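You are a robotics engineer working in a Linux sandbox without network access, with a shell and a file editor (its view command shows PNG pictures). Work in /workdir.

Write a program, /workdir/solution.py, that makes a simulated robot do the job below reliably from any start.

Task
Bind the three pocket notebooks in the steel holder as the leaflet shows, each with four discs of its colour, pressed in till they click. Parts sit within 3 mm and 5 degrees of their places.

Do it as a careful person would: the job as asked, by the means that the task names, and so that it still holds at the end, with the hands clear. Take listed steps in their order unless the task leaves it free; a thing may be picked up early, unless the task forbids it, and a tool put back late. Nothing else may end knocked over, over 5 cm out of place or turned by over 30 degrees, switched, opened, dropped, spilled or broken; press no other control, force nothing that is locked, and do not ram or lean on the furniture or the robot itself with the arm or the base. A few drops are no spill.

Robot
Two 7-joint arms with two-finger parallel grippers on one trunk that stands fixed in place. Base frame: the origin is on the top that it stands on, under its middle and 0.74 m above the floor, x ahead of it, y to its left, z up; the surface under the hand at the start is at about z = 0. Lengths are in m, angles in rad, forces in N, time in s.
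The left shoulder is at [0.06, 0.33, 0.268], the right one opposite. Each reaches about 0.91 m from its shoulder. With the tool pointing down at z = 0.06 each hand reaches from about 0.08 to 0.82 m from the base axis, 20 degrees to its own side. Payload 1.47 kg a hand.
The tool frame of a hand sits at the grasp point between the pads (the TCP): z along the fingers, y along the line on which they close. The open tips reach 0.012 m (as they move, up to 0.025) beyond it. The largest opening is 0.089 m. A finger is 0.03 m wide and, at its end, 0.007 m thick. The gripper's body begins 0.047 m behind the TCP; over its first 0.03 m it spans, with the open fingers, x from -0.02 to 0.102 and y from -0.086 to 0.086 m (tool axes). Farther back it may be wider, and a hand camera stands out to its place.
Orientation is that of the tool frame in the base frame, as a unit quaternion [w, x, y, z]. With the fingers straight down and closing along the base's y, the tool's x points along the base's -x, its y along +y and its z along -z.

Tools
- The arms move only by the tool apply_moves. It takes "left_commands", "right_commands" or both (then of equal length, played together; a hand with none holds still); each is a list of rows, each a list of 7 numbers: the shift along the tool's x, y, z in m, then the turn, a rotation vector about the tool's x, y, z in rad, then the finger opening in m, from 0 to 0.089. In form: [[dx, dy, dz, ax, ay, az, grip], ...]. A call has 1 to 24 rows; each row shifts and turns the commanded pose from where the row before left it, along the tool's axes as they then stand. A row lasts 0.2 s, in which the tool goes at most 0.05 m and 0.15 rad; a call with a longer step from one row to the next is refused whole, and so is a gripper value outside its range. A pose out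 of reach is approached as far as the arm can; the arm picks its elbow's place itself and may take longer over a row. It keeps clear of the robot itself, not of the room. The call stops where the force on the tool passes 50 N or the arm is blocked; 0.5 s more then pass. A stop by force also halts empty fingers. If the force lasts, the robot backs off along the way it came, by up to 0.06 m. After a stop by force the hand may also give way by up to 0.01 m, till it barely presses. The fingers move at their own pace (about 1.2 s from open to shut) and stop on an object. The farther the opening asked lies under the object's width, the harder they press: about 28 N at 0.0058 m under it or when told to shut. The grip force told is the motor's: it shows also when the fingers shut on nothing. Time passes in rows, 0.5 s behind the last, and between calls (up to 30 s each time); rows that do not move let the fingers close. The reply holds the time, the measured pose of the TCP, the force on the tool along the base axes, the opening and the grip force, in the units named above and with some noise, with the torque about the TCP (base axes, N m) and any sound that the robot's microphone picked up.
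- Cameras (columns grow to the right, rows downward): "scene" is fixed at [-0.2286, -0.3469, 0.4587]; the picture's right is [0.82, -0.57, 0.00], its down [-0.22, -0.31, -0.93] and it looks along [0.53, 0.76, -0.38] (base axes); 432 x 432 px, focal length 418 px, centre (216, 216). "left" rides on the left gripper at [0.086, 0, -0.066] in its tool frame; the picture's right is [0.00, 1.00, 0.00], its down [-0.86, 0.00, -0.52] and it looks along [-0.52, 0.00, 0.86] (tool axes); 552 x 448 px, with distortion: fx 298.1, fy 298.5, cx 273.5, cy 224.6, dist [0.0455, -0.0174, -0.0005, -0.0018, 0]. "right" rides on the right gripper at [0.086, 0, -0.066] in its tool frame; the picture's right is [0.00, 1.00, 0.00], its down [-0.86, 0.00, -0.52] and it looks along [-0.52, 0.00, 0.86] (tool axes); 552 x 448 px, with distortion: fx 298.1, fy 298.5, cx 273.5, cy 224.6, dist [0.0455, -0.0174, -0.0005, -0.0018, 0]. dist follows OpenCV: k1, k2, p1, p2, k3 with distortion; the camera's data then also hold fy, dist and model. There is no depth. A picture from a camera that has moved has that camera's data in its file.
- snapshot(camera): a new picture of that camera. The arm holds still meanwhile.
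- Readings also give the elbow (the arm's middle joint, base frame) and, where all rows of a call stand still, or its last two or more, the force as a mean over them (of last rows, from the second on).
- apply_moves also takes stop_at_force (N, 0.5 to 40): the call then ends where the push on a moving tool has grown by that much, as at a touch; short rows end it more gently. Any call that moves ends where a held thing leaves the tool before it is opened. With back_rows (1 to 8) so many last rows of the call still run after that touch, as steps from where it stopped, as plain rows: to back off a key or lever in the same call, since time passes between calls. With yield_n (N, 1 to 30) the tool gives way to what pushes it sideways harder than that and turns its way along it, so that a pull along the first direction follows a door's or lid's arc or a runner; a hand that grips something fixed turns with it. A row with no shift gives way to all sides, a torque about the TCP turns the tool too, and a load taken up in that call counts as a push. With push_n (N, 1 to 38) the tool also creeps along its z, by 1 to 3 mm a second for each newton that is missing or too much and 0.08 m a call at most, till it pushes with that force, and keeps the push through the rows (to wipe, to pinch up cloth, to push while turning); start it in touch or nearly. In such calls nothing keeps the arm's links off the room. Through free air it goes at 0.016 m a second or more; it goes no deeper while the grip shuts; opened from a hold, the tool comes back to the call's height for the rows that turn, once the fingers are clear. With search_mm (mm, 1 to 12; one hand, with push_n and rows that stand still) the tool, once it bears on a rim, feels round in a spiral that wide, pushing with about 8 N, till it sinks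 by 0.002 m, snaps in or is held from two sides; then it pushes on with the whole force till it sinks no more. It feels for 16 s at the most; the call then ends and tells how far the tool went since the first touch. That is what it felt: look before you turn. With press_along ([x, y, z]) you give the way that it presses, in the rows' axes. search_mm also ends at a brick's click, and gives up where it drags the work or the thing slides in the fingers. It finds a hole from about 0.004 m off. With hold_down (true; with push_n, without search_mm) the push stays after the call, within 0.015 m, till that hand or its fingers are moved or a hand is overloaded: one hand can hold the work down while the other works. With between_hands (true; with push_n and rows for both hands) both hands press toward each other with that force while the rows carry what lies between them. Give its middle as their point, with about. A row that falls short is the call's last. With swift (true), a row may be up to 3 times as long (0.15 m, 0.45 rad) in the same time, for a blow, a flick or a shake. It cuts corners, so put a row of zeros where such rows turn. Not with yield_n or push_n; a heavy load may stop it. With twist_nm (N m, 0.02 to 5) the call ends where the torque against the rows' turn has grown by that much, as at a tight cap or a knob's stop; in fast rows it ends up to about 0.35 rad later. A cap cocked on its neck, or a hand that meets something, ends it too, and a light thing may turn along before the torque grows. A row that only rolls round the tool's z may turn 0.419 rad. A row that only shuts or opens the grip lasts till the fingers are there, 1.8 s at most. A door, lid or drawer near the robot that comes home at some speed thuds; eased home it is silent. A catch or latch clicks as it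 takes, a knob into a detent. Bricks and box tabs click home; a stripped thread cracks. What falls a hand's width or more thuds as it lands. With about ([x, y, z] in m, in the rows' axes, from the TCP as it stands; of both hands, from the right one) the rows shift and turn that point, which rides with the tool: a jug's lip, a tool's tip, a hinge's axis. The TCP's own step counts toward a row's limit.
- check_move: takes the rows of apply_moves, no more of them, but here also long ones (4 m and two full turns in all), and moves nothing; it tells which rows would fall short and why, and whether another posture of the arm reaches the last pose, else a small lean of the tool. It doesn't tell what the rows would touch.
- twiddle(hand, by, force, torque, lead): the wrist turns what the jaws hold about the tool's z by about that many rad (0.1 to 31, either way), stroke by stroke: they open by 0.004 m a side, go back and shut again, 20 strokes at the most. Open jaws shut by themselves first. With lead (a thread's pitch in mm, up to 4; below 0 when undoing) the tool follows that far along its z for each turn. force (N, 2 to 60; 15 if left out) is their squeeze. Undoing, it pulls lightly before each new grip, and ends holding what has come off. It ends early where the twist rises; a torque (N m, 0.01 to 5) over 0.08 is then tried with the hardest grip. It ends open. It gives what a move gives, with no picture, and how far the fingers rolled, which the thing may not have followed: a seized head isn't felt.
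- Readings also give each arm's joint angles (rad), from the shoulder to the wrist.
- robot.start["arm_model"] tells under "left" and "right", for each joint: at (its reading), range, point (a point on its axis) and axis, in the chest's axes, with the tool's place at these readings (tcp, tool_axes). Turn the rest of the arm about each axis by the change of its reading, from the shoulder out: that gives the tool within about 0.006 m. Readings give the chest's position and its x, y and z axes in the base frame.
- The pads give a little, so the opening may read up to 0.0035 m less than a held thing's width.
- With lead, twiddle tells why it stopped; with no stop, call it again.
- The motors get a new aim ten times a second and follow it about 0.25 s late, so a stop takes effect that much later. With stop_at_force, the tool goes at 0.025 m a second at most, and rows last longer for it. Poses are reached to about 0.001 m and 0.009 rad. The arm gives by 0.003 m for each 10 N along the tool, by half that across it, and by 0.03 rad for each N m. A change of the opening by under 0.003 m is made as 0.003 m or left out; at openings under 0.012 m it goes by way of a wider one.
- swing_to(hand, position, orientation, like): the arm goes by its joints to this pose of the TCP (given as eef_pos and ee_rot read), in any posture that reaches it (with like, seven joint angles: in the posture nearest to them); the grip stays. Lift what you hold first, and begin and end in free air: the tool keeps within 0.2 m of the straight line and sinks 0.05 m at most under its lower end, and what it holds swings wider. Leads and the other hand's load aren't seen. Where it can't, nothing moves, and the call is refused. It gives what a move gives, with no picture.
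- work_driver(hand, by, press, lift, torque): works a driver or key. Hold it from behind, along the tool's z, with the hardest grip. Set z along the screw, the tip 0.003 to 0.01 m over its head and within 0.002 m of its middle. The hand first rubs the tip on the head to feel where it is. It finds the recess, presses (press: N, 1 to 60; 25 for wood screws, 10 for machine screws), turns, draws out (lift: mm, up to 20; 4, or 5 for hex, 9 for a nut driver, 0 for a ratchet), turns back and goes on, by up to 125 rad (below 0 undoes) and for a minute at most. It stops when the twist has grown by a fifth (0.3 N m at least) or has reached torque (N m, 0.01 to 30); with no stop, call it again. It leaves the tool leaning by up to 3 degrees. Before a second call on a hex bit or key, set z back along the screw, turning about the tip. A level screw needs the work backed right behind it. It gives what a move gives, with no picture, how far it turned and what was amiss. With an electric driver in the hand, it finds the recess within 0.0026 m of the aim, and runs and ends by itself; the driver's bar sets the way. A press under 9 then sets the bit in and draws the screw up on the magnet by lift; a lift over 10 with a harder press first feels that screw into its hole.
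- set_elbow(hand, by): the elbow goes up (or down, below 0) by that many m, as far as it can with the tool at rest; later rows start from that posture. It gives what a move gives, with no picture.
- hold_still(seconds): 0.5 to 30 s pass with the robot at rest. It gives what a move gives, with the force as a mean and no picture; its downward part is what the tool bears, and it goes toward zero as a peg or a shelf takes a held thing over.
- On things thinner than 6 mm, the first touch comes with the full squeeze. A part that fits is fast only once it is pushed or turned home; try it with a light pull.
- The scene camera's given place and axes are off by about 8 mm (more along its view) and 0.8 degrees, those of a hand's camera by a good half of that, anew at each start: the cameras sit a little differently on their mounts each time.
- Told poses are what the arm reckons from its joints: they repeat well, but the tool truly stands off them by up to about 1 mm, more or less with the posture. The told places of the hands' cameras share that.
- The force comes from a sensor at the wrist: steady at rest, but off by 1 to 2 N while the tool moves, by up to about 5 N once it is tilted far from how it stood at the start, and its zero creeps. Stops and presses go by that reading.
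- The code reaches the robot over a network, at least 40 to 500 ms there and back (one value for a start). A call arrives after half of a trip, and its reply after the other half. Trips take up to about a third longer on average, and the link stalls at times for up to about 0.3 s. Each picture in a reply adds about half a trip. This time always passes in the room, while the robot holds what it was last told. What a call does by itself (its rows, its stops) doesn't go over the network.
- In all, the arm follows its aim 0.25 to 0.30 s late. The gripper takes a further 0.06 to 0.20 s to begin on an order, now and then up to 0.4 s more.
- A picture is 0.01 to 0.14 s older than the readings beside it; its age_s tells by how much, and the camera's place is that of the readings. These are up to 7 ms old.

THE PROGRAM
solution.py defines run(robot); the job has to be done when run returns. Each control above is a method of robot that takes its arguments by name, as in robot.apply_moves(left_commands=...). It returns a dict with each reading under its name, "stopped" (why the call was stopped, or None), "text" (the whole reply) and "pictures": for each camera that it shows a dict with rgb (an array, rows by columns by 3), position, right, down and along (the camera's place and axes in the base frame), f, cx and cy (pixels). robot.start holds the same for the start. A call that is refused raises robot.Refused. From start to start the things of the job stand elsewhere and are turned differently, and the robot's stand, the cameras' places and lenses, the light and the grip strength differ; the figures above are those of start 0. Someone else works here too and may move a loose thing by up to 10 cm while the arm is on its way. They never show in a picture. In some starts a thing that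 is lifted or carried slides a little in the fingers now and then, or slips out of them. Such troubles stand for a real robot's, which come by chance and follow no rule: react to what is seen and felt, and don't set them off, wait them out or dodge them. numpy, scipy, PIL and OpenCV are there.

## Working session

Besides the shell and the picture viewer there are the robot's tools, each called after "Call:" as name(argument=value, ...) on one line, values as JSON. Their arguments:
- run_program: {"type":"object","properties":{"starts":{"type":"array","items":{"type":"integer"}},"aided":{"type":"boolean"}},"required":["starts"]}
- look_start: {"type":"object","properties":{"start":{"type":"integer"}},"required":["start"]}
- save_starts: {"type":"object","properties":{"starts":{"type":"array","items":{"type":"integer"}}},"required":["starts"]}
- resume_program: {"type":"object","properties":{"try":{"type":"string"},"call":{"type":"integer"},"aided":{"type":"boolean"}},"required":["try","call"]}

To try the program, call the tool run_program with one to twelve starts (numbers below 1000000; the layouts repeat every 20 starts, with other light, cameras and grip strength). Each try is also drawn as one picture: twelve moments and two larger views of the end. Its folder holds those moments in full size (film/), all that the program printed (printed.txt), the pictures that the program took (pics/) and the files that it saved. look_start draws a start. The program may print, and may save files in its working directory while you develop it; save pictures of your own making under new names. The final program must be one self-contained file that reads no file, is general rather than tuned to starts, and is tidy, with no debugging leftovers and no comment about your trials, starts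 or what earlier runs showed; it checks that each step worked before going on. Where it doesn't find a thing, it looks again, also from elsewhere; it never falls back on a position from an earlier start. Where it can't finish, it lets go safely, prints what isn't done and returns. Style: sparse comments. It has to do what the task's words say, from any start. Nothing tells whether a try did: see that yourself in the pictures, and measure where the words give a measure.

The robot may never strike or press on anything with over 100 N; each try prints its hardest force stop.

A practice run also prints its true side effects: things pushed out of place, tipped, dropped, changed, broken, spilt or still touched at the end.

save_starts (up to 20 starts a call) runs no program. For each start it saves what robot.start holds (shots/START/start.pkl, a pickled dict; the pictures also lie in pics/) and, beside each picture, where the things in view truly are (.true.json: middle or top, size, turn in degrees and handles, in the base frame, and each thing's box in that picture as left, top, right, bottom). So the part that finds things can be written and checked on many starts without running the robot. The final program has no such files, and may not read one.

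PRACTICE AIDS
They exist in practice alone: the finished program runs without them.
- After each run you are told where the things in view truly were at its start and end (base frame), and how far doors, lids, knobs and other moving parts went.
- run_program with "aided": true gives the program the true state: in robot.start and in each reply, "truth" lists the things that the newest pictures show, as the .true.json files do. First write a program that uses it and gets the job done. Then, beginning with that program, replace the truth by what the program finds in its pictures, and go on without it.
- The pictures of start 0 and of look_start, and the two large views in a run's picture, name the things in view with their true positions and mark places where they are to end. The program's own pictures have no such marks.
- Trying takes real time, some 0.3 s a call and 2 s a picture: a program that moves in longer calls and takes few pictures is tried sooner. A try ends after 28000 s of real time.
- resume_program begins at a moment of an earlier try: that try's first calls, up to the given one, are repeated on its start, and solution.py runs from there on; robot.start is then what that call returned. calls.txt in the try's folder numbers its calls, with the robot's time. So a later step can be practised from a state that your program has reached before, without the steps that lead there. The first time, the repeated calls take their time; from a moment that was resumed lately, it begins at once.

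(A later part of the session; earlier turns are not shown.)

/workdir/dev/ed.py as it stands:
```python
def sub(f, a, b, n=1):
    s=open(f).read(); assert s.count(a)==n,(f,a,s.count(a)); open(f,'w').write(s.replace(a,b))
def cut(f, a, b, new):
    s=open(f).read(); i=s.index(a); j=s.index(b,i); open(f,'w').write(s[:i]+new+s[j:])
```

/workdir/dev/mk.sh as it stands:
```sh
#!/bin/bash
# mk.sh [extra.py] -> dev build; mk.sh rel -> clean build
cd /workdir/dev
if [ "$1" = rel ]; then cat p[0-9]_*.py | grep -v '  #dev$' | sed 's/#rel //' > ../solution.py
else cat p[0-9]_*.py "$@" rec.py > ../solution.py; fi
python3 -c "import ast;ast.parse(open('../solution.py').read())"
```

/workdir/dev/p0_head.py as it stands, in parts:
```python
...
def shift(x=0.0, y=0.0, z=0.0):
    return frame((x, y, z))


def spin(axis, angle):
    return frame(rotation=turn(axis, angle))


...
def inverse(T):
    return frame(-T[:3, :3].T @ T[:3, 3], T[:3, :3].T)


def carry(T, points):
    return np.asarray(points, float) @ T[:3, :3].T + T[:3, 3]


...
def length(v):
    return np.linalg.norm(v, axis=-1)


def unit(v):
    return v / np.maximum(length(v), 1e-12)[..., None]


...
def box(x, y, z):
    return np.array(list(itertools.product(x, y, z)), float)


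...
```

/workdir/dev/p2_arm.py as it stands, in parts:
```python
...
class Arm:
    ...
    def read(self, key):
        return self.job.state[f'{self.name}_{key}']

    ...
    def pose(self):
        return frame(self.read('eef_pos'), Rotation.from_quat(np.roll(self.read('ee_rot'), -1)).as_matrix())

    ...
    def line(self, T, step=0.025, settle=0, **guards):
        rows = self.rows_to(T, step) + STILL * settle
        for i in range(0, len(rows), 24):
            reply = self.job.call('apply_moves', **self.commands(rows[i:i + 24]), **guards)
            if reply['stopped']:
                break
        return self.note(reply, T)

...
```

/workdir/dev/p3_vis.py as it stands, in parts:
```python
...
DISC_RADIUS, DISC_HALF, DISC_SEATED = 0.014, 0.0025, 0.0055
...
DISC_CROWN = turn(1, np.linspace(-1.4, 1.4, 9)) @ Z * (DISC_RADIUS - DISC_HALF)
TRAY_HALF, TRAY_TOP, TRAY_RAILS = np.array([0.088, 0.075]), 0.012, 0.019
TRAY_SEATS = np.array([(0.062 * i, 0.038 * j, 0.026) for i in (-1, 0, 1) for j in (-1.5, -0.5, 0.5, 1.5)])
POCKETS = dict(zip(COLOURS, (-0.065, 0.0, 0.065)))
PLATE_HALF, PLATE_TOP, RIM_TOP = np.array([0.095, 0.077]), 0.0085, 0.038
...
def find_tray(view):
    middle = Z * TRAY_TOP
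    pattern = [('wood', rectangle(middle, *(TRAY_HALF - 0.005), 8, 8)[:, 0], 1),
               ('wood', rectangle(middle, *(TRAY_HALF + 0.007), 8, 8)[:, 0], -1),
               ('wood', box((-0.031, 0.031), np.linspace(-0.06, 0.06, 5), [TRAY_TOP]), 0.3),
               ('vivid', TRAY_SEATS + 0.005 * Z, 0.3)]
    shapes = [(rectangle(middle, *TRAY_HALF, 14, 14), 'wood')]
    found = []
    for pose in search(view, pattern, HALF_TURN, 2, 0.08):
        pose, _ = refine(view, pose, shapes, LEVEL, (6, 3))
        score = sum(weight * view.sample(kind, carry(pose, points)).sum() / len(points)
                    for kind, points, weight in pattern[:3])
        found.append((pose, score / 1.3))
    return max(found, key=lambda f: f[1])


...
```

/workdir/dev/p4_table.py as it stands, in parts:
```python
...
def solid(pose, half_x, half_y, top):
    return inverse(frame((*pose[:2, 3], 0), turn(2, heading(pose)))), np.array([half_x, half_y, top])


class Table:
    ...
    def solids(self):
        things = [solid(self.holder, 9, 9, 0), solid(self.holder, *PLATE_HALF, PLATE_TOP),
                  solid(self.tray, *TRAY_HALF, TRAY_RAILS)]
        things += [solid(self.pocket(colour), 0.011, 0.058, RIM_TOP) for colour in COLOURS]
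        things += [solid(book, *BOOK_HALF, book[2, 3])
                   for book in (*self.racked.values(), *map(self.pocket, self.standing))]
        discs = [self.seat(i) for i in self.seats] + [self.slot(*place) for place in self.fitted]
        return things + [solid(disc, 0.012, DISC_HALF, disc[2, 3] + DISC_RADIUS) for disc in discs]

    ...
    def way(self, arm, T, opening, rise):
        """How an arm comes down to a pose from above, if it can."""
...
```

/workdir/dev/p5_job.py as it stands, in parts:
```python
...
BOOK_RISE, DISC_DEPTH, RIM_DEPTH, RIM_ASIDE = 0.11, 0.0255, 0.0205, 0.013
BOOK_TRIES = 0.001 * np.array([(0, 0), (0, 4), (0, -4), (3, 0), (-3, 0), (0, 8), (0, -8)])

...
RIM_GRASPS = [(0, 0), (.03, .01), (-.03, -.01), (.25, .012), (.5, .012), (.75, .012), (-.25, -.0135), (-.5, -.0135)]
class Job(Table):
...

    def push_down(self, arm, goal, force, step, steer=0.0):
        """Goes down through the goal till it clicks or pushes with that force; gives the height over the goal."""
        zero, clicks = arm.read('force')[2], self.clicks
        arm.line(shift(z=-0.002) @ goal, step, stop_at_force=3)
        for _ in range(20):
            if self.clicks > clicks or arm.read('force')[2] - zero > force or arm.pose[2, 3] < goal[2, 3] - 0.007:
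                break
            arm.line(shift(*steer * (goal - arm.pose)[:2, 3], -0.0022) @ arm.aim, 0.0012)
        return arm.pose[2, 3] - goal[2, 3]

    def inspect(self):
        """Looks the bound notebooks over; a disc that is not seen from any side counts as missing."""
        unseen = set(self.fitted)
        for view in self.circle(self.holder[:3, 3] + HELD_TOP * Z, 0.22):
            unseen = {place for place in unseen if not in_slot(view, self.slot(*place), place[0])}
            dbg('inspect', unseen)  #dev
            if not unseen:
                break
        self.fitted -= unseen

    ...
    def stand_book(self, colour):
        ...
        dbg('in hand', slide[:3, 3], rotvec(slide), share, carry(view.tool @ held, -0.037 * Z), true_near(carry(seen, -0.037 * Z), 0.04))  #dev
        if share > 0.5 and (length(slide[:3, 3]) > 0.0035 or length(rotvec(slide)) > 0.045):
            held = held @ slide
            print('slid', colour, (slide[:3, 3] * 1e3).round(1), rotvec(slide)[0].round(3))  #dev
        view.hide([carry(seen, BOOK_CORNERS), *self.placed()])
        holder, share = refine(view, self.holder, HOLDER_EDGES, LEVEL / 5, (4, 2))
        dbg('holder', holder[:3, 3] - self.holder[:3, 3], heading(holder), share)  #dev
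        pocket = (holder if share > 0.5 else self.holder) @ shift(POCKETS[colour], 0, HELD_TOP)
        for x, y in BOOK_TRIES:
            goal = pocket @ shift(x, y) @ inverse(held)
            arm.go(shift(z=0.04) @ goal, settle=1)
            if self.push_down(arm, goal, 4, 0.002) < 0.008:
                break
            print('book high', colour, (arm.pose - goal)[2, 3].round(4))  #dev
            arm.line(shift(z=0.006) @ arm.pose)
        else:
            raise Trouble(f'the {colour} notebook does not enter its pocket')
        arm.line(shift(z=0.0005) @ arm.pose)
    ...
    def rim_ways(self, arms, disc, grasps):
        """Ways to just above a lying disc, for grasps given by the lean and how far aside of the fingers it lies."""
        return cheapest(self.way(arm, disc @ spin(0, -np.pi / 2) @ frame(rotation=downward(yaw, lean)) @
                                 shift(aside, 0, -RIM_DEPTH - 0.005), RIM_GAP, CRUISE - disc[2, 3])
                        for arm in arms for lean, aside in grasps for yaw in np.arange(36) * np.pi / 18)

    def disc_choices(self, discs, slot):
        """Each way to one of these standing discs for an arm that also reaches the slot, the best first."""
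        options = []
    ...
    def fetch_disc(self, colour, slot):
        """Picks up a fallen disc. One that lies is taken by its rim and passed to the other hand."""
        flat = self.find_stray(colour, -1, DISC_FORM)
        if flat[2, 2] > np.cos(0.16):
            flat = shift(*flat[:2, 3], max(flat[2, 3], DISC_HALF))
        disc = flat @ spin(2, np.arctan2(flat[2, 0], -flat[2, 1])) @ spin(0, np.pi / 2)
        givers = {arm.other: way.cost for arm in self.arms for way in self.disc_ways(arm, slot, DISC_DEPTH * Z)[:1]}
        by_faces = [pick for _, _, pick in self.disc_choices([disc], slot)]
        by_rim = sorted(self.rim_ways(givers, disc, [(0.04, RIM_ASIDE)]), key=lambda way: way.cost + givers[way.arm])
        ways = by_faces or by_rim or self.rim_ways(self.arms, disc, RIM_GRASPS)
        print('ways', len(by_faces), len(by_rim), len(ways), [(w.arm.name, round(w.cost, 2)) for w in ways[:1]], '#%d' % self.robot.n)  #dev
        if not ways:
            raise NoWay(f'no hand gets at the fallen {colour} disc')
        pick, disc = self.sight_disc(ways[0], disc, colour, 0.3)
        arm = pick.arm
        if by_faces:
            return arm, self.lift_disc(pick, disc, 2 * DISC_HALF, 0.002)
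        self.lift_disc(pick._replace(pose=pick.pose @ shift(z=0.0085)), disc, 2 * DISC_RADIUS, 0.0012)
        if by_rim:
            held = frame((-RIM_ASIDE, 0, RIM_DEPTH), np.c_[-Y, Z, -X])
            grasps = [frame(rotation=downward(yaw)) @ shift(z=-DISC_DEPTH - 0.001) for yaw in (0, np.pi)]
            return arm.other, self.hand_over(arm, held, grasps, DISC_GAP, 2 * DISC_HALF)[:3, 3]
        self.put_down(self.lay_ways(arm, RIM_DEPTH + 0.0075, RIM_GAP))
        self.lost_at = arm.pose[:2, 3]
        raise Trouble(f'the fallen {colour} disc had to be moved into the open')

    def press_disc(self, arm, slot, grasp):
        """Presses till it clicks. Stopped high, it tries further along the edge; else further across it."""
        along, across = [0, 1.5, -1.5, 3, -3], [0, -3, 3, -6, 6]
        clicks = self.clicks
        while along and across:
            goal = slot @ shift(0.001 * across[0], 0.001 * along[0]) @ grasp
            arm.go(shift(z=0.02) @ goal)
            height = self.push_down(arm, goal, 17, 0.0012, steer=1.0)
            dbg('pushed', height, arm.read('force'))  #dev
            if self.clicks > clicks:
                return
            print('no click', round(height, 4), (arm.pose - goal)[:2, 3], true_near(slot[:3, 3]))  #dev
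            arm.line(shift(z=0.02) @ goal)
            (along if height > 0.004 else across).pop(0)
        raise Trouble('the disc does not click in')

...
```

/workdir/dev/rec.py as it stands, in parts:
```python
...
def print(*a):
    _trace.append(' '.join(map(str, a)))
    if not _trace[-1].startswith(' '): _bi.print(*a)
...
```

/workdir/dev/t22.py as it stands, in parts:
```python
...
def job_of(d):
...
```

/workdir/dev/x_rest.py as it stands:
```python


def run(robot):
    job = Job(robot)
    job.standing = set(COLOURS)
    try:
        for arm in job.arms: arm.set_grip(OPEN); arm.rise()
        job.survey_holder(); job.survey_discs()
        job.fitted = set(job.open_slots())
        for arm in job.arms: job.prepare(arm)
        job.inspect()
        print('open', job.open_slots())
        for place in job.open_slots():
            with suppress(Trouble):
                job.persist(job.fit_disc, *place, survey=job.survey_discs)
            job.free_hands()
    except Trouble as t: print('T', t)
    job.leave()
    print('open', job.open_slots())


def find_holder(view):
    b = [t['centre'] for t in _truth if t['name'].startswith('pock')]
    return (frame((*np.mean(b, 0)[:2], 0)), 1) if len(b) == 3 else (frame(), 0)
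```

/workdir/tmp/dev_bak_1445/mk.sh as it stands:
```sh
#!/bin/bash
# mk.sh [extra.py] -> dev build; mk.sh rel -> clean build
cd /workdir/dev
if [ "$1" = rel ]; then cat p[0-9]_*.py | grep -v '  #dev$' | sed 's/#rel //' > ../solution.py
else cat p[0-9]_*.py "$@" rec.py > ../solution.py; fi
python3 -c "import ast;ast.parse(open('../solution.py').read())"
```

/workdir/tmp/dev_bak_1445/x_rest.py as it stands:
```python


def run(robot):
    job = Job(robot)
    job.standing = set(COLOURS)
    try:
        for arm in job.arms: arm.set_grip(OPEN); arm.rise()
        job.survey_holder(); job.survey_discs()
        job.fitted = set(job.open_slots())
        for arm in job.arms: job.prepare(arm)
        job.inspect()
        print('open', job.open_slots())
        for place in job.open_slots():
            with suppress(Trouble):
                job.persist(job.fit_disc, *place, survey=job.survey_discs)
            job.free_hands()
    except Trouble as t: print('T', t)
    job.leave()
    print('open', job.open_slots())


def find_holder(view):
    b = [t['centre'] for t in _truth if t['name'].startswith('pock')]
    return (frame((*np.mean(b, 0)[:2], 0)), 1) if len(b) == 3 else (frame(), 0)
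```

View /workdir/tmp/m.png

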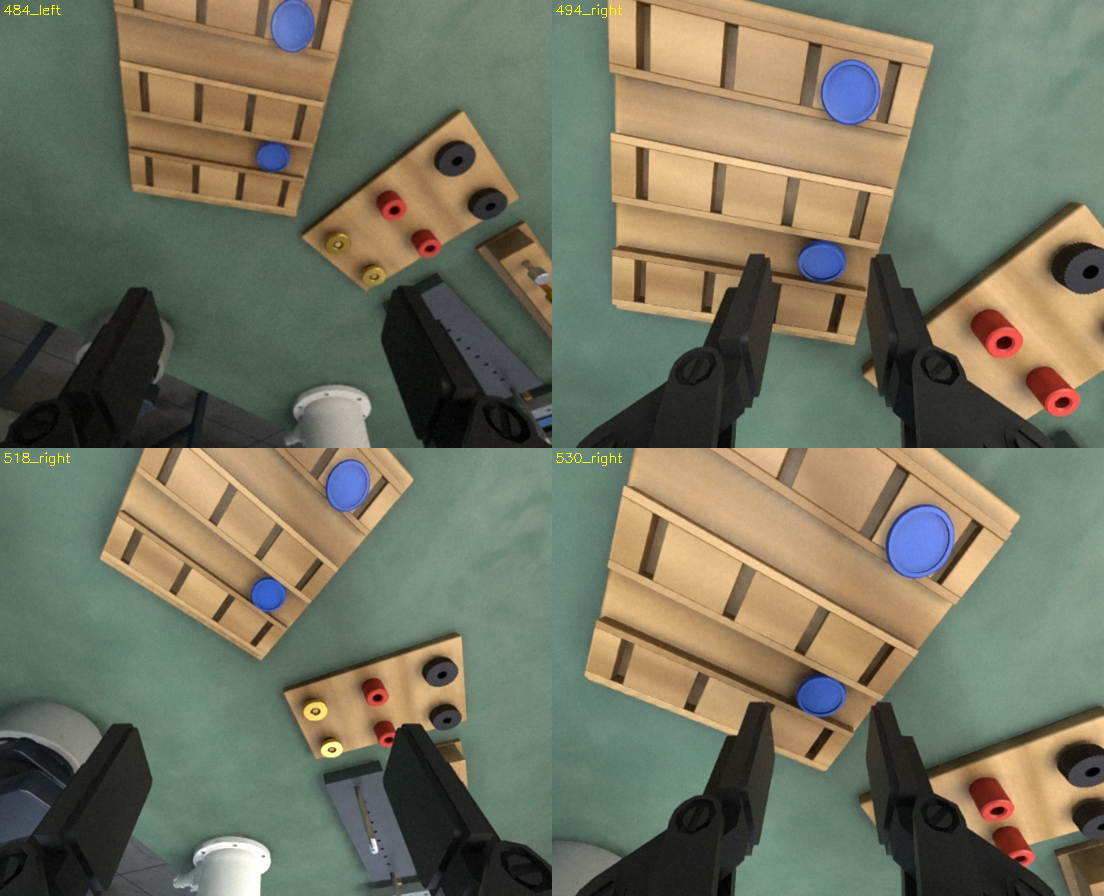

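```bash
cd /workdir/runs; awk '/BOOK red/,/BOOK yellow/' 038_start49/trace.txt | cut -c1-190; grep -h "in hand \[" 038_start*/trace.txt | awk 'NF>12' | cut -c1-120 | head -40
```

```text
    BOOK red left 0.6778916715607198 1.5062643842711594 0.006484423755527137 0.24999999999999986
  #15 swing l t25 0  [0.2532, 0.4107, 0.1862] F [-0.3, 0.3, 0.7] op 0.0888 0.0 q [-0.58, -1.06, -0.02, 2.94, 0.19, 1.22, -1.43] dq 0.02 
  #16 snapshot left
  #17 swing l t30 0  [0.2689, 0.3349, 0.1861] F [-0.1, -0.2, 0.0] op 0.0888 0.1 q [0.16, -1.07, 0.02, 2.95, -0.19, 1.23, 1.41] dq 0.02 
  #18 snapshot left
    calibrated left 0.9278523489932886 [-0.0034  0.0004 -0.0054 -0.0027 -0.0063 -0.0019] [0.288  0.3775 0.    ] 0.0012495087211969696
  #19 apply l t33 2  [0.269, 0.3349, 0.1861] F [-0.1, -0.1, 0.1] op 0.0279 0.0  
  #20 swing l t38 0  [0.1642, 0.589, 0.1888] F [0.0, -0.2, 0.1] op 0.0276 0.1 q [-0.96, -0.44, -0.28, 2.54, -0.01, 1.26, -2.69] dq 0.05 
  #21 check_move every row is in reach
  #22 apply l t40 5  [0.1644, 0.5888, 0.127] F [-0.4, -0.4, 0.0] op 0.0276 0.0  
  #23 snapshot left
    racked [-0.0007 -0.0012  0.    ] -0.006919826390682726 0.8714285714285714
  #24 apply l t44 13 {'stop_at_force': 4} [0.1653, 0.5876, 0.0791] F [-0.1, 0.1, 0.3] op 0.0276 0.1  
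  #25 apply l t46 2  [0.1651, 0.5876, 0.079] F [-0.4, 0.0, 0.2] op 0.0108 27.4  
  #26 apply l t48 4  [0.1651, 0.588, 0.0992] F [0.2, 0.0, -0.5] op 0.0108 28.1  
  #27 apply l t49 4  [0.1649, 0.5873, 0.1846] F [0.1, -0.5, -0.9] op 0.0108 28.3  
  #28 swing l t51 0  [0.2208, 0.3838, 0.1847] F [0.0, -0.2, -0.4] op 0.0108 28.5 q [-0.65, -1.05, 0.04, 2.91, 0.23, 1.44, -2.25] dq 0.03 
  #29 check_move every row is in reach
  #30 apply l t53 5  [0.2241, 0.3838, 0.1298] F [-0.2, 0.0, -0.3] op 0.0108 28.1  
  #31 snapshot left
    trace 0.7209302325581395 0.7674418604651163 [ 0.0008 -0.0003  0.0004] [-0.0193  0.      0.    ]
    in hand [ 0.0007 -0.0001 -0.0006] [0. 0. 0.] 0.7209302325581395 [0.223  0.378  0.1001] []
    holder [-0.0001 -0.0007  0.    ] 0.00026315849877909836 0.8941798941798942
  #32 apply l t55 2  [0.2233, 0.3834, 0.1151] F [-0.1, 0.0, -0.5] op 0.0108 27.7  
  #33 apply l t58 22 {'stop_at_force': 3} [0.2231, 0.3837, 0.1012] F [0.1, -0.3, -0.2] op 0.0108 27.3  {'stopped': 'stopped in row 10 (left hand): touch'}
  #34 apply l t59 2  [0.223, 0.3833, 0.1001] F [-4.0, -1.0, 4.0] op 0.0108 28.8  
book high red 0.0251
  #35 apply l t60 1  [0.2237, 0.3836, 0.1062] F [-0.1, -0.3, -0.5] op 0.0108 28.0  
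  #36 apply l t62 2  [0.2243, 0.3872, 0.1151] F [0.1, -0.1, -0.6] op 0.0108 28.4  
  #37 apply l t64 22 {'stop_at_force': 3} [0.2248, 0.3873, 0.1046] F [-0.3, 0.0, 0.4] op 0.0108 28.4  {'stopped': 'stopped in row 7 (left hand): touch'}
  #38 apply l t65 2  [0.2253, 0.3877, 0.1046] F [-1.3, -0.9, 5.9] op 0.0108 27.8  
book high red 0.0296
  #39 apply l t66 1  [0.2248, 0.3876, 0.11] F [-0.3, -0.2, -0.5] op 0.0108 27.6  
  #40 apply l t68 2  [0.2233, 0.379, 0.1147] F [0.0, -0.1, -0.7] op 0.0108 28.2  
  #41 apply l t70 22 {'stop_at_force': 3} [0.2236, 0.3793, 0.1043] F [-0.3, -0.1, 0.9] op 0.0108 28.3  {'stopped': 'stopped in row 8 (left hand): touch'}
  #42 apply l t71 2  [0.2239, 0.3797, 0.1039] F [-1.0, 0.2, 4.6] op 0.0108 28.2  
book high red 0.0289
  #43 apply l t72 1  [0.2236, 0.3793, 0.1097] F [0.1, 0.0, -0.8] op 0.0108 27.9  
  #44 apply l t74 2  [0.2275, 0.3826, 0.115] F [-0.2, -0.1, -0.8] op 0.0108 28.4  
  #45 apply l t76 22 {'stop_at_force': 3} [0.2276, 0.3832, 0.1046] F [-0.1, -0.4, 0.5] op 0.0108 28.0  {'stopped': 'stopped in row 7 (left hand): touch'}
  #46 apply l t77 2  [0.2281, 0.3835, 0.1045] F [-1.2, -1.1, 5.4] op 0.0108 28.5  
book high red 0.0295
  #47 apply l t78 1  [0.2271, 0.383, 0.1103] F [0.0, -0.4, -0.9] op 0.0108 27.7  
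  #48 apply l t80 2  [0.2205, 0.3831, 0.1147] F [0.0, -0.4, -0.4] op 0.0108 28.2  
  #49 apply l t82 22 {'stop_at_force': 3} [0.2215, 0.3833, 0.0995] F [1.5, -1.1, -1.0] op 0.0108 28.0  {'stopped': 'stopped in row 10 (left hand): touch'}
  #50 apply l t84 2  [0.2211, 0.3836, 0.0985] F [2.1, -3.2, 0.9] op 0.0108 27.7  
  #51 apply l t85 2  [0.2212, 0.3837, 0.0961] F [3.1, -2.1, 0.4] op 0.0108 27.8  
  #52 apply l t86 2  [0.2212, 0.3836, 0.0941] F [2.7, -2.4, 1.1] op 0.0111 27.6  
  #53 apply l t87 2  [0.2212, 0.3834, 0.092] F [3.2, -2.3, 0.8] op 0.0111 28.1  
  #54 apply l t89 2  [0.2211, 0.3836, 0.0894] F [3.3, -1.7, 0.9] op 0.0111 27.8  
  #55 apply l t90 2  [0.2212, 0.3837, 0.0867] F [2.9, -2.1, 0.8] op 0.0111 28.0  
  #56 apply l t91 2  [0.2215, 0.3835, 0.0847] F [2.9, -2.6, 0.9] op 0.0111 27.4  
  #57 apply l t92 2  [0.2215, 0.3834, 0.0825] F [2.9, -2.2, 0.9] op 0.0111 28.4  
  #58 apply l t94 2  [0.2213, 0.3835, 0.0805] F [2.5, -3.7, 0.8] op 0.0111 27.8  
  #59 apply l t95 2  [0.2213, 0.3835, 0.0778] F [2.4, -3.7, 1.0] op 0.0111 27.9  
  #60 apply l t96 2  [0.2216, 0.3835, 0.0758] F [2.4, -3.7, 1.1] op 0.0111 28.3  
  #61 apply l t97 2  [0.2217, 0.3835, 0.0746] F [2.1, -4.2, 4.7] op 0.0111 28.2  
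  #62 apply l t98 1  [0.2217, 0.3835, 0.0747] F [3.1, -3.5, 0.3] op 0.0111 28.2  
  #63 apply l t100 2  [0.2217, 0.3835, 0.0747] F [0.2, -0.1, 0.3] op 0.0279 0.0  
  #64 apply l t102 4  [0.2188, 0.3836, 0.1221] F [0.2, -0.3, -0.2] op 0.0279 0.0  
  #65 snapshot left
    standing [-0.001   0.0006 -0.0002] [ 0.0184 -0.     -0.0011] 0.9285714285714286
    BOOK yellow left 0.2278784804425384 0.4163577483362698 -7.347880794884119e-19 -1.2246467991473532e-16
    in hand [-0.0003  0.0004  0.0004] [0. 0. 0.] 0.9210526315789473 [0.2232 0.0747 0.0998] []
    in hand [-0.0002  0.0003 -0.0001] [0. 0. 0.] 0.7142857142857143 [0.2866 0.0738 0.0995] []
    in hand [0.0003 0.0003 0.0006] [0. 0. 0.] 0.8974358974358975 [0.3526 0.0749 0.0994] []
    in hand [-0.0006 -0.      0.0003] [0. 0. 0.] 0.9428571428571428 [ 0.2225 -0.025   0.1   ] []
    in hand [-0.0007  0.0001 -0.0001] [0. 0. 0.] 0.9411764705882353 [ 0.288  -0.0241  0.1001] []
    in hand [ 0.0005 -0.0004 -0.0003] [0. 0. 0.] 0.8461538461538461 [ 0.3526 -0.0244  0.0999] []
    in hand [-0.0004  0.0006  0.001 ] [0. 0. 0.] 0.96875 [0.2221 0.0758 0.0996] []
    in hand [-0.0001  0.001   0.0008] [0. 0. 0.] 0.8125 [0.2871 0.0756 0.0993] []
    in hand [-0.001  -0.0018  0.0007] [0. 0. 0.] 0.7407407407407407 [0.3519 0.0747 0.1005] []
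    in hand [0.0005 0.0001 0.0004] [0. 0. 0.] 0.8 [0.2237 0.0755 0.1   ] []
    in hand [-0.0004  0.0006  0.0001] [0. 0. 0.] 0.868421052631579 [0.2885 0.0755 0.0996] []
    in hand [0.0005 0.0004 0.0001] [0. 0. 0.] 0.7894736842105263 [0.3538 0.074  0.1   ] []
    in hand [-0.0006 -0.0011  0.0007] [0. 0. 0.] 0.8571428571428571 [0.2726 0.327  0.0997] []
    in hand [-0.0002 -0.0003  0.0004] [0. 0. 0.] 0.8571428571428571 [0.3378 0.326  0.1005] []
    in hand [-0.0001 -0.0003  0.0005] [0. 0. 0.] 0.95 [0.4035 0.3266 0.1   ] []
    in hand [-0.0003 -0.001   0.0002] [0. 0. 0.] 0.7441860465116279 [0.2719 0.2766 0.1002] []
    in hand [-0.0003 -0.0012  0.0005] [0. 0. 0.] 0.813953488372093 [0.3368 0.2765 0.1   ] []
    in hand [-0.0002 -0.0019 -0.0038] [0. 0. 0.] 0.7555555555555555 [0.402  0.2766 0.0997] []
    in hand [ 0.0007 -0.0001 -0.0006] [0. 0. 0.] 0.7209302325581395 [0.223  0.378  0.1001] []
    in hand [-0.0002 -0.0007 -0.0036] [0. 0. 0.] 0.6744186046511628 [0.2882 0.3778 0.1002] []
    in hand [-0.0005 -0.001   0.0012] [0. 0. 0.] 0.8604651162790697 [0.3531 0.3781 0.0996] []
    in hand [-0.0006 -0.0003  0.0003] [0. 0. 0.] 0.7142857142857143 [0.2719 0.2756 0.1002] []
    in hand [-0.0004 -0.0003  0.0001] [0. 0. 0.] 0.6296296296296297 [0.3373 0.2751 0.1   ] []
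    in hand [-0.0003 -0.      0.0001] [0. 0. 0.] 0.5862068965517241 [0.4029 0.2751 0.1002] []
    in hand [0.0004 0.0003 0.0001] [0. 0. 0.] 0.9743589743589743 [0.2715 0.3251 0.0998] []
    in hand [0.0004 0.0005 0.0004] [0. 0. 0.] 0.9487179487179487 [0.3366 0.3245 0.1001] []
    in hand [0.0001 0.0005 0.0002] [0. 0. 0.] 1.0 [0.4024 0.3247 0.1003] []
    in hand [ 0.0002 -0.0002  0.0002] [0. 0. 0.] 0.8085106382978723 [0.2213 0.2763 0.1006] []
    in hand [-0.0008  0.0003  0.0004] [0. 0. 0.] 0.7272727272727273 [0.2856 0.2753 0.1002] []
    in hand [-0.0002  0.0005  0.0001] [0. 0. 0.] 0.9032258064516129 [0.3516 0.2758 0.0995] []
```

```bash
cd /workdir/dev; cat > /tmp/e5.py <<'EOF'
exec(open('/workdir/dev/ed.py').read())
f='p5_job.py'
cut(f,'    def push_down','    def inspect','''    def push_down(self, arm, goal, force, step, firm=False):
        """Goes down through the goal till it clicks or pushes with that force; gives the height over the goal.

        A firm push keeps to its line, any other gives way to the side."""
        zero, clicks = np.array(arm.read('force')), self.clicks
        arm.line(shift(z=-0.002) @ goal, step, stop_at_force=3)
        for _ in range(24):
            felt = arm.read('force') - zero
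            if not firm and length(felt[:2]) > max(2, 0.6 * felt[2]):
                move = shift(*0.0012 * unit(felt[:2]))
            elif self.clicks > clicks or felt[2] > force or arm.pose[2, 3] < goal[2, 3] - 0.007:
                break
            else:
                move = shift(*firm * (goal - arm.pose)[:2, 3], -0.0022)
            arm.line(move @ arm.aim, 0.0012)
        return arm.pose[2, 3] - goal[2, 3]

''')
sub(f,'steer=1.0','firm=True')
sub(f,'''BOOK_TRIES = 0.001 * np.array([(0, 0), (0, 4), (0, -4), (3, 0), (-3, 0), (0, 8), (0, -8)])''',
'''BOOK_TRIES = np.array([(0, 0), (0, 1), (0, -1), (1, 0), (-1, 0), (0, 2), (0, -2), (1, 1), (1, -1), (-1, -1), (-1, 1)])''')
sub(f,'''        for x, y in BOOK_TRIES:
''','''        for x, y in BOOK_TRIES * (0.0025, 0.0035):
''')
sub(f,'''        by_faces = [pick for _, _, pick in self.disc_choices([disc], slot)]
        by_rim = sorted(self.rim_ways(givers, disc, [(0.04, RIM_ASIDE)]), key=lambda way: way.cost + givers[way.arm])
        ways = by_faces or by_rim or self.rim_ways(self.arms, disc, RIM_GRASPS)
''','''        by_faces = [pick for _, _, pick in self.disc_choices([disc], slot)]
        by_rim = sorted(self.rim_ways(givers, disc, [(0.04, RIM_ASIDE)]), key=lambda way: way.cost + givers[way.arm])
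        ways = by_faces or by_rim or self.rim_ways(self.arms, disc, RIM_GRASPS)
''')
sub(f,'''        """Ways to just above a lying disc, for grasps given by the lean and how far aside of the fingers it lies."""
''','''        """Ways to just above a lying disc, for grasps given by the lean and how far aside of the fingers it lies.

        Between two bars of the tray the fingers have to get down to its floor."""
        x, y, _ = carry(inverse(self.tray), disc[:3, 3])
        if abs(abs(x) - TRAY_PITCH / 2) < 0.006 and abs(y) < TRAY_HALF[1]:
            disc = self.tray @ shift(x, y, TRAY_TOP + DISC_HALF) @ spin(0, np.pi / 2)
''')
f='p3_vis.py'
sub(f,'''TRAY_HALF, TRAY_TOP, TRAY_RAILS = np.array([0.088, 0.075]), 0.012, 0.019
TRAY_SEATS = np.array([(0.062 * i, 0.038 * j, 0.026) for i in (-1, 0, 1) for j in (-1.5, -0.5, 0.5, 1.5)])
''','''TRAY_HALF, TRAY_TOP, TRAY_PITCH, BAR_TOP = np.array([0.088, 0.075]), 0.012, 0.062, 0.019
TRAY_SEATS = box((-1, 0, 1), (-1.5, -0.5, 0.5, 1.5), [1]) * [TRAY_PITCH, 0.038, TRAY_TOP + DISC_RADIUS]
''')
sub(f,"box((-0.031, 0.031), np.linspace(-0.06, 0.06, 5)","box((-TRAY_PITCH / 2, TRAY_PITCH / 2), np.linspace(-0.06, 0.06, 5)")
f='p4_table.py'
sub(f,'''                  solid(self.tray, *TRAY_HALF, TRAY_RAILS)]
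''','''                  solid(self.tray, *TRAY_HALF, TRAY_TOP)]
        things += [solid(self.tray @ shift(i * TRAY_PITCH), 0.0175, TRAY_HALF[1], BAR_TOP) for i in (-1, 0, 1)]
''')
EOF
python3 /tmp/e5.py; grep -n TRAY_RAILS p*.py; cat > t32.py <<'EOF'
__name__='x'
exec(open('/workdir/dev/t22.py').read())
for d in sorted(glob.glob('/workdir/runs/027_*'))+sorted(glob.glob('/workdir/runs/02[01]_*'))[:10]:
    try: job=job_of(d)
    except Exception as e: print(d,repr(e)); continue
    s=''
    for x in (-.036,-.031,.031,.036):
        for y in (-.06,0,.06):
            disc=job.tray@shift(x,y,.018)@spin(0,np.pi/2)
            a=job.rim_ways(job.arms,disc,[(.04,RIM_ASIDE)]); w=job.rim_ways(job.arms,disc,RIM_GRASPS)
            s+=' %d:'%len(a)+('X' if not w else '%.2f/%.0f'%(np.arcsin(w[0].pose[2,0]),np.degrees(np.arcsin((inverse(job.tray)@w[0].pose)[0,1]))))
    print(d[-11:],s)
EOF
python3 t32.py
```

```text
027_start20  0:-0.25/-0 0:-0.25/-0 0:-0.25/-0 0:0.50/10 0:0.50/-0 0:0.50/-0 0:0.50/10 0:0.50/-0 0:0.50/-0 0:0.25/-0 0:0.25/-0 0:0.25/10
027_start23  0:-0.25/0 0:0.50/0 0:-0.25/0 0:0.50/-10 0:0.50/-10 0:0.50/-10 0:0.50/-10 0:0.50/-10 0:0.50/-10 0:0.25/-10 0:0.25/0 0:0.25/0
027_start24  0:-0.50/-0 0:-0.50/-0 0:-0.50/-0 0:-0.50/-10 0:-0.50/-0 0:0.50/10 0:0.50/0 0:0.50/0 0:0.50/0 0:-0.25/-0 0:-0.25/-0 0:0.25/10
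027_start26  0:-0.50/-0 0:-0.50/-0 0:-0.25/0 0:-0.50/-10 0:0.50/10 0:0.50/10 0:0.50/10 0:0.50/0 0:0.50/-10 0:0.25/0 0:0.25/0 0:0.25/10
027_start30  0:-0.25/-0 0:-0.25/-0 0:0.25/-0 0:0.50/10 0:0.50/10 0:0.50/10 0:0.50/10 0:0.25/-0 0:0.50/10 0:0.50/10 0:0.25/-0 0:0.25/10
027_start31  0:-0.25/-0 0:-0.25/-0 0:-0.25/-0 0:0.50/10 0:0.50/10 0:0.50/10 0:0.50/-0 0:0.25/-0 0:0.50/10 0:0.50/-0 0:0.25/-0 0:0.25/10
027_start32  0:0.50/0 0:0.25/-0 0:-0.25/0 0:0.50/10 0:0.50/-10 0:0.50/-10 0:0.50/0 0:0.50/0 0:0.50/0 0:0.25/-10 0:0.25/0 0:0.25/0
027_start37  0:-0.50/-0 0:-0.50/-0 0:-0.50/-0 0:0.50/-10 0:-0.50/-10 0:-0.50/-0 0:0.50/-10 0:0.50/-0 0:0.50/-0 0:-0.25/-0 0:-0.25/-0 0:0.25/10
027_start39  0:-0.25/0 0:-0.25/0 0:0.50/0 0:0.50/-10 0:0.50/0 0:0.50/-10 0:0.50/0 0:0.50/0 0:0.50/-10 0:-0.25/-0 0:0.25/0 0:0.25/0
027_start40  0:-0.25/-0 0:-0.25/-0 0:-0.25/-0 0:0.50/10 0:0.50/-0 0:0.50/-0 0:0.50/10 0:0.50/-0 0:0.50/-0 0:0.25/-0 0:0.25/-0 0:0.25/10
027_start41  0:-0.25/-0 0:-0.25/-0 0:-0.25/-0 0:0.50/-0 0:0.50/-0 0:0.50/-0 0:0.50/10 0:0.25/-0 0:0.25/-0 0:0.25/-10 0:0.25/-0 0:0.25/10
027_start42  0:-0.25/-0 0:-0.25/-0 0:-0.25/-0 0:0.50/-0 0:0.50/-0 0:0.50/-0 0:0.50/-0 0:0.50/-0 0:0.50/-0 0:0.25/-10 0:0.25/-0 0:0.25/-0
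020_start20  0:-0.25/-0 0:-0.25/-0 0:-0.25/-0 0:0.50/10 0:0.50/-0 0:0.50/-0 0:0.50/10 0:0.50/-0 0:0.50/-0 0:0.25/-0 0:0.25/-0 0:0.25/10
020_start21  0:-0.25/-0 0:-0.25/-0 0:-0.25/-0 0:0.50/-0 0:0.50/-0 0:0.50/-0 0:0.50/10 0:0.25/-0 0:0.25/-0 0:0.25/-10 0:0.25/-0 0:0.25/10
020_start22  0:-0.25/-0 0:-0.25/-0 0:-0.25/-0 0:0.50/-0 0:0.50/-0 0:0.50/-0 0:0.50/-0 0:0.50/-0 0:0.50/-0 0:0.25/-10 0:0.25/-0 0:0.25/-0
020_start25  0:0.50/0 0:0.50/0 0:0.50/0 0:0.50/0 0:0.50/0 0:0.50/10 0:0.50/0 0:0.50/0 0:0.50/0 0:0.25/0 0:0.25/0 0:0.50/0
020_start27  0:-0.25/-0 0:-0.25/-0 0:0.50/-0 0:0.50/-10 0:0.50/-0 0:0.50/-10 0:0.50/-0 0:0.50/-0 0:0.50/-10 0:0.25/-10 0:0.25/-0 0:0.25/-0
020_start28  0:-0.25/-0 0:-0.25/-0 0:-0.25/-0 0:0.50/10 0:0.50/-0 0:0.50/-0 0:0.25/-0 0:0.50/-0 0:0.50/-0 0:0.25/-10 0:0.25/-0 0:0.25/10
020_start29  0:0.50/-0 0:-0.25/-0 0:-0.50/-0 0:0.50/-0 0:0.50/-0 0:-0.50/-10 0:0.50/10 0:0.50/-0 0:-0.50/-10 0:0.25/-0 0:0.25/-0 0:-0.50/-0
020_start33  0:-0.25/0 0:-0.25/0 0:-0.25/0 0:0.50/10 0:0.50/0 0:0.50/10 0:0.25/0 0:0.25/0 0:0.25/0 0:0.25/0 0:0.25/0 0:0.25/10
020_start34  0:-0.25/-0 0:-0.25/-0 0:-0.25/-0 0:0.50/-0 0:0.50/-0 0:0.50/-0 0:0.25/-0 0:0.25/-0 0:0.25/-0 0:0.25/-10 0:0.25/-0 0:0.25/-0
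020_start35  0:-0.25/-0 0:-0.25/-0 0:-0.25/-0 0:0.25/-0 0:0.50/-0 0:0.50/-10 0:-0.50/-0 0:0.50/-0 0:0.25/-0 0:0.25/-10 0:0.25/-0 0:0.25/-0
```

```bash
cd /workdir/dev; sed -i 's/shift(x, y, TRAY_TOP + DISC_HALF) @ spin/shift(x, y, TRAY_TOP + 0.0015) @ spin/' p5_job.py; python3 t32.py | grep -c X; ./mk.sh x_rest.py; awk '/#418 /,/#428 /' ../runs/038_start51/trace.txt | cut -c1-150
```

```text
0
  #418 swing l t570 0  [0.3989, 0.3112, 0.1587] F [-0.1, 0.1, 0.2] op 0.0047 26.3 q [-0.03, -0.46, 0.09, 2.74, 0.05, 0.72, 0.02] dq 0.00 
  #419 check_move every row is in reach
  #420 apply l t571 3  [0.3984, 0.3114, 0.1424] F [-0.1, 0.3, 0.1] op 0.0047 25.7  
  #421 snapshot left
    in hand [0.4026 0.3114 0.1155] []
    book [-0.0008  0.0008  0.    ] 0.8636363636363636
  #422 apply l t572 1  [0.3975, 0.3126, 0.1342] F [0.1, 0.1, 0.4] op 0.0047 25.9  
  #423 apply l t577 19 {'stop_at_force': 3} [0.3979, 0.3121, 0.1138] F [-0.2, 0.0, 1.1] op 0.0047 26.3  
  #424 apply l t578 2  [0.3986, 0.3119, 0.1134] F [-0.5, 0.5, 4.0] op 0.0047 26.4  
  #425 apply l t579 2  [0.3991, 0.3116, 0.1132] F [-0.3, 0.0, 7.3] op 0.0047 27.0  
  #426 apply l t580 3  [0.3992, 0.3115, 0.113] F [-0.4, -0.5, 12.4] op 0.0047 26.8  {'heard': 'snap'}
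    pushed -0.0013734808563108797 [-0.4, -0.5, 12.4]
  #427 apply l t581 1  [0.3981, 0.3123, 0.1143] F [0.4, 0.1, -0.1] op 0.0047 26.3  
  #428 apply l t582 2  [0.3982, 0.3124, 0.1142] F [0.3, 0.1, -0.1] op 0.0181 0.1  
```

Call:
resume_program(try="038_start51", call=442, aided=true)

```text
start 51: the program ran to its end; ended at 1171 s after 374 calls; force stops 0; side effects: none; picture: runs/039_start51/film.png
truly, at the start (base frame, m): pocket notebook middle [0.32, 0.543, 0.049], turned -120.0 degrees; pocket notebook middle [0.376, 0.51, 0.049], turned -120.0 degrees; pocket notebook middle [0.264, 0.576, 0.049], turned -120.0 degrees; binding disc middle [0.222, 0.112, 0.026], turned -55.0 degrees; binding disc middle [0.288, 0.019, 0.026], turned -55.0 degrees; binding disc middle [0.316, 0.086, 0.026], turned -55.0 degrees; binding disc middle [0.345, 0.152, 0.026], turned -55.0 degrees; binding disc middle [0.266, 0.05, 0.026], turned -55.0 degrees; binding disc middle [0.273, 0.148, 0.026], turned -55.0 degrees; binding disc middle [0.338, 0.054, 0.026], turned -55.0 degrees; binding disc middle [0.324, 0.183, 0.026], turned -55.0 degrees; binding disc middle [0.244, 0.081, 0.026], turned -55.0 degrees; binding disc middle [0.295, 0.117, 0.026], turned -55.0 degrees; binding disc middle [0.367, 0.121, 0.026], turned -55.0 degrees; binding disc middle [0.389, 0.09, 0.026], turned -55.0 degrees; thumb nut middle [0.407, -0.06, 0.017], turned 90.0 degrees
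truly, at the end (base frame, m): pocket notebook middle [0.272, 0.324, 0.045], turned -90.0 degrees; pocket notebook middle [0.337, 0.325, 0.045], turned -90.0 degrees; pocket notebook middle [0.402, 0.325, 0.045], turned -90.0 degrees; binding disc middle [0.272, 0.337, 0.088], turned -90.0 degrees; binding disc middle [0.272, 0.312, 0.088], turned -90.0 degrees; binding disc middle [0.272, 0.286, 0.088], turned -90.0 degrees; binding disc middle [0.337, 0.338, 0.088], turned -90.0 degrees; binding disc middle [0.337, 0.363, 0.088], turned -90.0 degrees; binding disc middle [0.337, 0.312, 0.088], turned -90.0 degrees; binding disc middle [0.337, 0.287, 0.088], turned -90.0 degrees; binding disc middle [0.305, 0.047, 0.017], turned -146.0 degrees; binding disc middle [0.402, 0.312, 0.088], turned -90.0 degrees; binding disc middle [0.377, 0.1, 0.022], turned -149.0 degrees; binding disc middle [0.402, 0.287, 0.088], turned -90.0 degrees; short punch pin middle [0.402, -0.307, 0.03], turned -90.0 degrees; long punch pin middle [0.402, -0.271, 0.032], turned -90.0 degrees
open [('blue', 2), ('blue', 3)]
stray blue [0.3052 0.0454 0.0172] tilt 10 share 0.97 [('bind', [0.305, 0.046, 0.018], -144.0, 92)]
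ways 0 0 32 [('left', np.float64(1.45))] #52
setback: something is in the way of the fingers
stray blue [0.3056 0.0449 0.0181] tilt 11 share 0.97 [('bind', [0.305, 0.046, 0.017], -146.0, 93)]
ways 0 0 32 [('right', np.float64(1.51))] #79
setback: something is in the way of the fingers
stray blue [0.3052 0.0453 0.0172] tilt 10 share 0.97 [('bind', [0.305, 0.046, 0.017], -146.0, 93)]
ways 0 0 32 [('left', np.float64(1.45))] #110
setback: something is in the way of the fingers
stray blue [0.3056 0.0448 0.018 ] tilt 11 share 0.98 [('bind', [0.305, 0.046, 0.017], -146.0, 93)]
ways 0 0 32 [('right', np.float64(1.52))] #137
setback: something is in the way of the fingers
stray blue [0.3051 0.0453 0.0173] tilt 10 share 0.98 [('bind', [0.305, 0.046, 0.017], -146.0, 93)]
ways 0 0 32 [('left', np.float64(1.45))] #168
setback: something is in the way of the fingers
stray blue [0.3046 0.0455 0.0188] tilt 12 share 0.97 [('bind', [0.304, 0.046, 0.017], -146.0, 93)]
ways 0 0 32 [('right', np.float64(1.59))] #199
setback: something is in the way of the fingers
stray blue [0.3051 0.0449 0.0194] tilt 10 share 0.98 [('bind', [0.304, 0.046, 0.017], -146.0, 93)]
ways 0 0 32 [('right', np.float64(1.54))] #220
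setback: something is in the way of the fingers
stray blue [0.3052 0.0451 0.0164] tilt 11 share 0.98 [('bind', [0.304, 0.046, 0.017], -146.0, 93)]
ways 0 0 32 [('right', np.float64(1.54))] #249
setback: something is in the way of the fingers
stray blue [0.3052 0.0451 0.0166] tilt 10 share 0.97 [('bind', [0.305, 0.046, 0.017], -146.0, 93)]
ways 0 0 32 [('right', np.float64(1.53))] #278
setback: something is in the way of the fingers
stray blue [0.3056 0.0453 0.0162] tilt 11 share 0.96 [('bind', [0.305, 0.046, 0.017], -146.0, 93)]
ways 0 0 34 [('right', np.float64(1.54))] #307
setback: something is in the way of the fingers
stray blue [0.3059 0.0457 0.0167] tilt 11 share 0.97 [('bind', [0.305, 0.046, 0.017], -146.0, 93)]
ways 0 0 32 [('right', np.float64(1.54))] #336
setback: something is in the way of the fingers
stray blue [0.306  0.0461 0.0169] tilt 11 share 0.97 [('bind', [0.305, 0.047, 0.017], -146.0, 93)]
ways 0 0 32 [('right', np.float64(1.54))] #365
setback: something is in the way of the fingers
open [('blue', 2), ('blue', 3)]
```

Call:
resume_program(try="038_start51", call=735, aided=true)

```text
start 51: the program ran to its end; ended at 1591 s after 361 calls; force stops 0; side effects: none; picture: runs/040_start51/film.png
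truly, at the start (base frame, m): pocket notebook middle [0.32, 0.543, 0.049], turned -120.0 degrees; pocket notebook middle [0.376, 0.51, 0.049], turned -120.0 degrees; pocket notebook middle [0.264, 0.576, 0.049], turned -120.0 degrees; binding disc middle [0.222, 0.112, 0.026], turned -55.0 degrees; binding disc middle [0.288, 0.019, 0.026], turned -55.0 degrees; binding disc middle [0.316, 0.086, 0.026], turned -55.0 degrees; binding disc middle [0.345, 0.152, 0.026], turned -55.0 degrees; binding disc middle [0.266, 0.05, 0.026], turned -55.0 degrees; binding disc middle [0.273, 0.148, 0.026], turned -55.0 degrees; binding disc middle [0.338, 0.054, 0.026], turned -55.0 degrees; binding disc middle [0.324, 0.183, 0.026], turned -55.0 degrees; binding disc middle [0.244, 0.081, 0.026], turned -55.0 degrees; binding disc middle [0.295, 0.117, 0.026], turned -55.0 degrees; binding disc middle [0.367, 0.121, 0.026], turned -55.0 degrees; binding disc middle [0.389, 0.09, 0.026], turned -55.0 degrees; thumb nut middle [0.407, -0.06, 0.017], turned 90.0 degrees
truly, at the end (base frame, m): pocket notebook middle [0.272, 0.324, 0.045], turned -90.0 degrees; pocket notebook middle [0.337, 0.325, 0.045], turned -90.0 degrees; pocket notebook middle [0.402, 0.325, 0.045], turned -90.0 degrees; binding disc middle [0.272, 0.337, 0.088], turned -90.0 degrees; binding disc middle [0.272, 0.312, 0.088], turned -90.0 degrees; binding disc middle [0.272, 0.286, 0.088], turned -90.0 degrees; binding disc middle [0.337, 0.338, 0.088], turned -90.0 degrees; binding disc middle [0.337, 0.363, 0.088], turned -90.0 degrees; binding disc middle [0.337, 0.312, 0.088], turned -90.0 degrees; binding disc middle [0.337, 0.287, 0.088], turned -90.0 degrees; binding disc middle [0.292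, 0.073, 0.016], turned -62.0 degrees; binding disc middle [0.402, 0.312, 0.088], turned -90.0 degrees; binding disc middle [0.368, 0.119, 0.022], turned -149.0 degrees; binding disc middle [0.402, 0.287, 0.088], turned -90.0 degrees; short punch pin middle [0.402, -0.307, 0.03], turned -90.0 degrees; long punch pin middle [0.402, -0.271, 0.032], turned -90.0 degrees
open [('blue', 2), ('blue', 3)]
stray blue [0.2907 0.0698 0.0183] tilt 2 share 0.95 [('bind', [0.29, 0.071, 0.016], -65.0, 89)]
ways 0 0 31 [('right', np.float64(1.61))] #46
setback: something is in the way of the fingers
stray blue [0.2911 0.0707 0.0157] tilt 2 share 0.94 [('bind', [0.291, 0.071, 0.016], -65.0, 89)]
ways 0 0 31 [('right', np.float64(1.61))] #76
setback: something is in the way of the fingers
stray blue [0.2923 0.0718 0.0156] tilt 2 share 0.94 [('bind', [0.292, 0.072, 0.016], -64.0, 89)]
ways 0 0 31 [('right', np.float64(1.7))] #104
setback: something is in the way of the fingers
stray blue [0.2928 0.0728 0.016 ] tilt 2 share 0.93 [('bind', [0.292, 0.073, 0.016], -64.0, 89)]
ways 0 0 31 [('right', np.float64(1.72))] #132
setback: something is in the way of the fingers
stray blue [0.2928 0.0727 0.0157] tilt 3 share 0.95 [('bind', [0.292, 0.073, 0.016], -64.0, 89)]
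ways 0 0 31 [('left', np.float64(1.7))] #160
setback: something is in the way of the fingers
stray blue [0.2928 0.0726 0.0171] tilt 4 share 0.94 [('bind', [0.292, 0.073, 0.016], -63.0, 89)]
ways 0 0 31 [('left', np.float64(1.49))] #190
setback: something is in the way of the fingers
stray blue [0.2928 0.0726 0.0166] tilt 2 share 0.94 [('bind', [0.292, 0.073, 0.016], -63.0, 89)]
ways 0 0 33 [('left', np.float64(1.64))] #209
setback: something is in the way of the fingers
stray blue [0.2926 0.0726 0.0173] tilt 3 share 0.94 [('bind', [0.292, 0.073, 0.016], -63.0, 89)]
ways 0 0 31 [('left', np.float64(1.49))] #239
setback: something is in the way of the fingers
stray blue [0.2928 0.0725 0.0173] tilt 2 share 0.93 [('bind', [0.292, 0.073, 0.016], -62.0, 89)]
ways 0 0 33 [('left', np.float64(1.49))] #267
setback: something is in the way of the fingers
stray blue [0.2927 0.0723 0.0169] tilt 3 share 0.94 [('bind', [0.292, 0.073, 0.016], -62.0, 89)]
ways 0 0 31 [('left', np.float64(1.49))] #295
setback: something is in the way of the fingers
stray blue [0.2928 0.0721 0.0169] tilt 3 share 0.94 [('bind', [0.292, 0.073, 0.016], -62.0, 89)]
ways 0 0 33 [('left', np.float64(1.49))] #323
setback: something is in the way of the fingers
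stray blue [0.2927 0.0722 0.0174] tilt 3 share 0.95 [('bind', [0.292, 0.073, 0.016], -62.0, 89)]
ways 0 0 33 [('left', np.float64(1.49))] #351
setback: something is in the way of the fingers
open [('blue', 2), ('blue', 3)]
```

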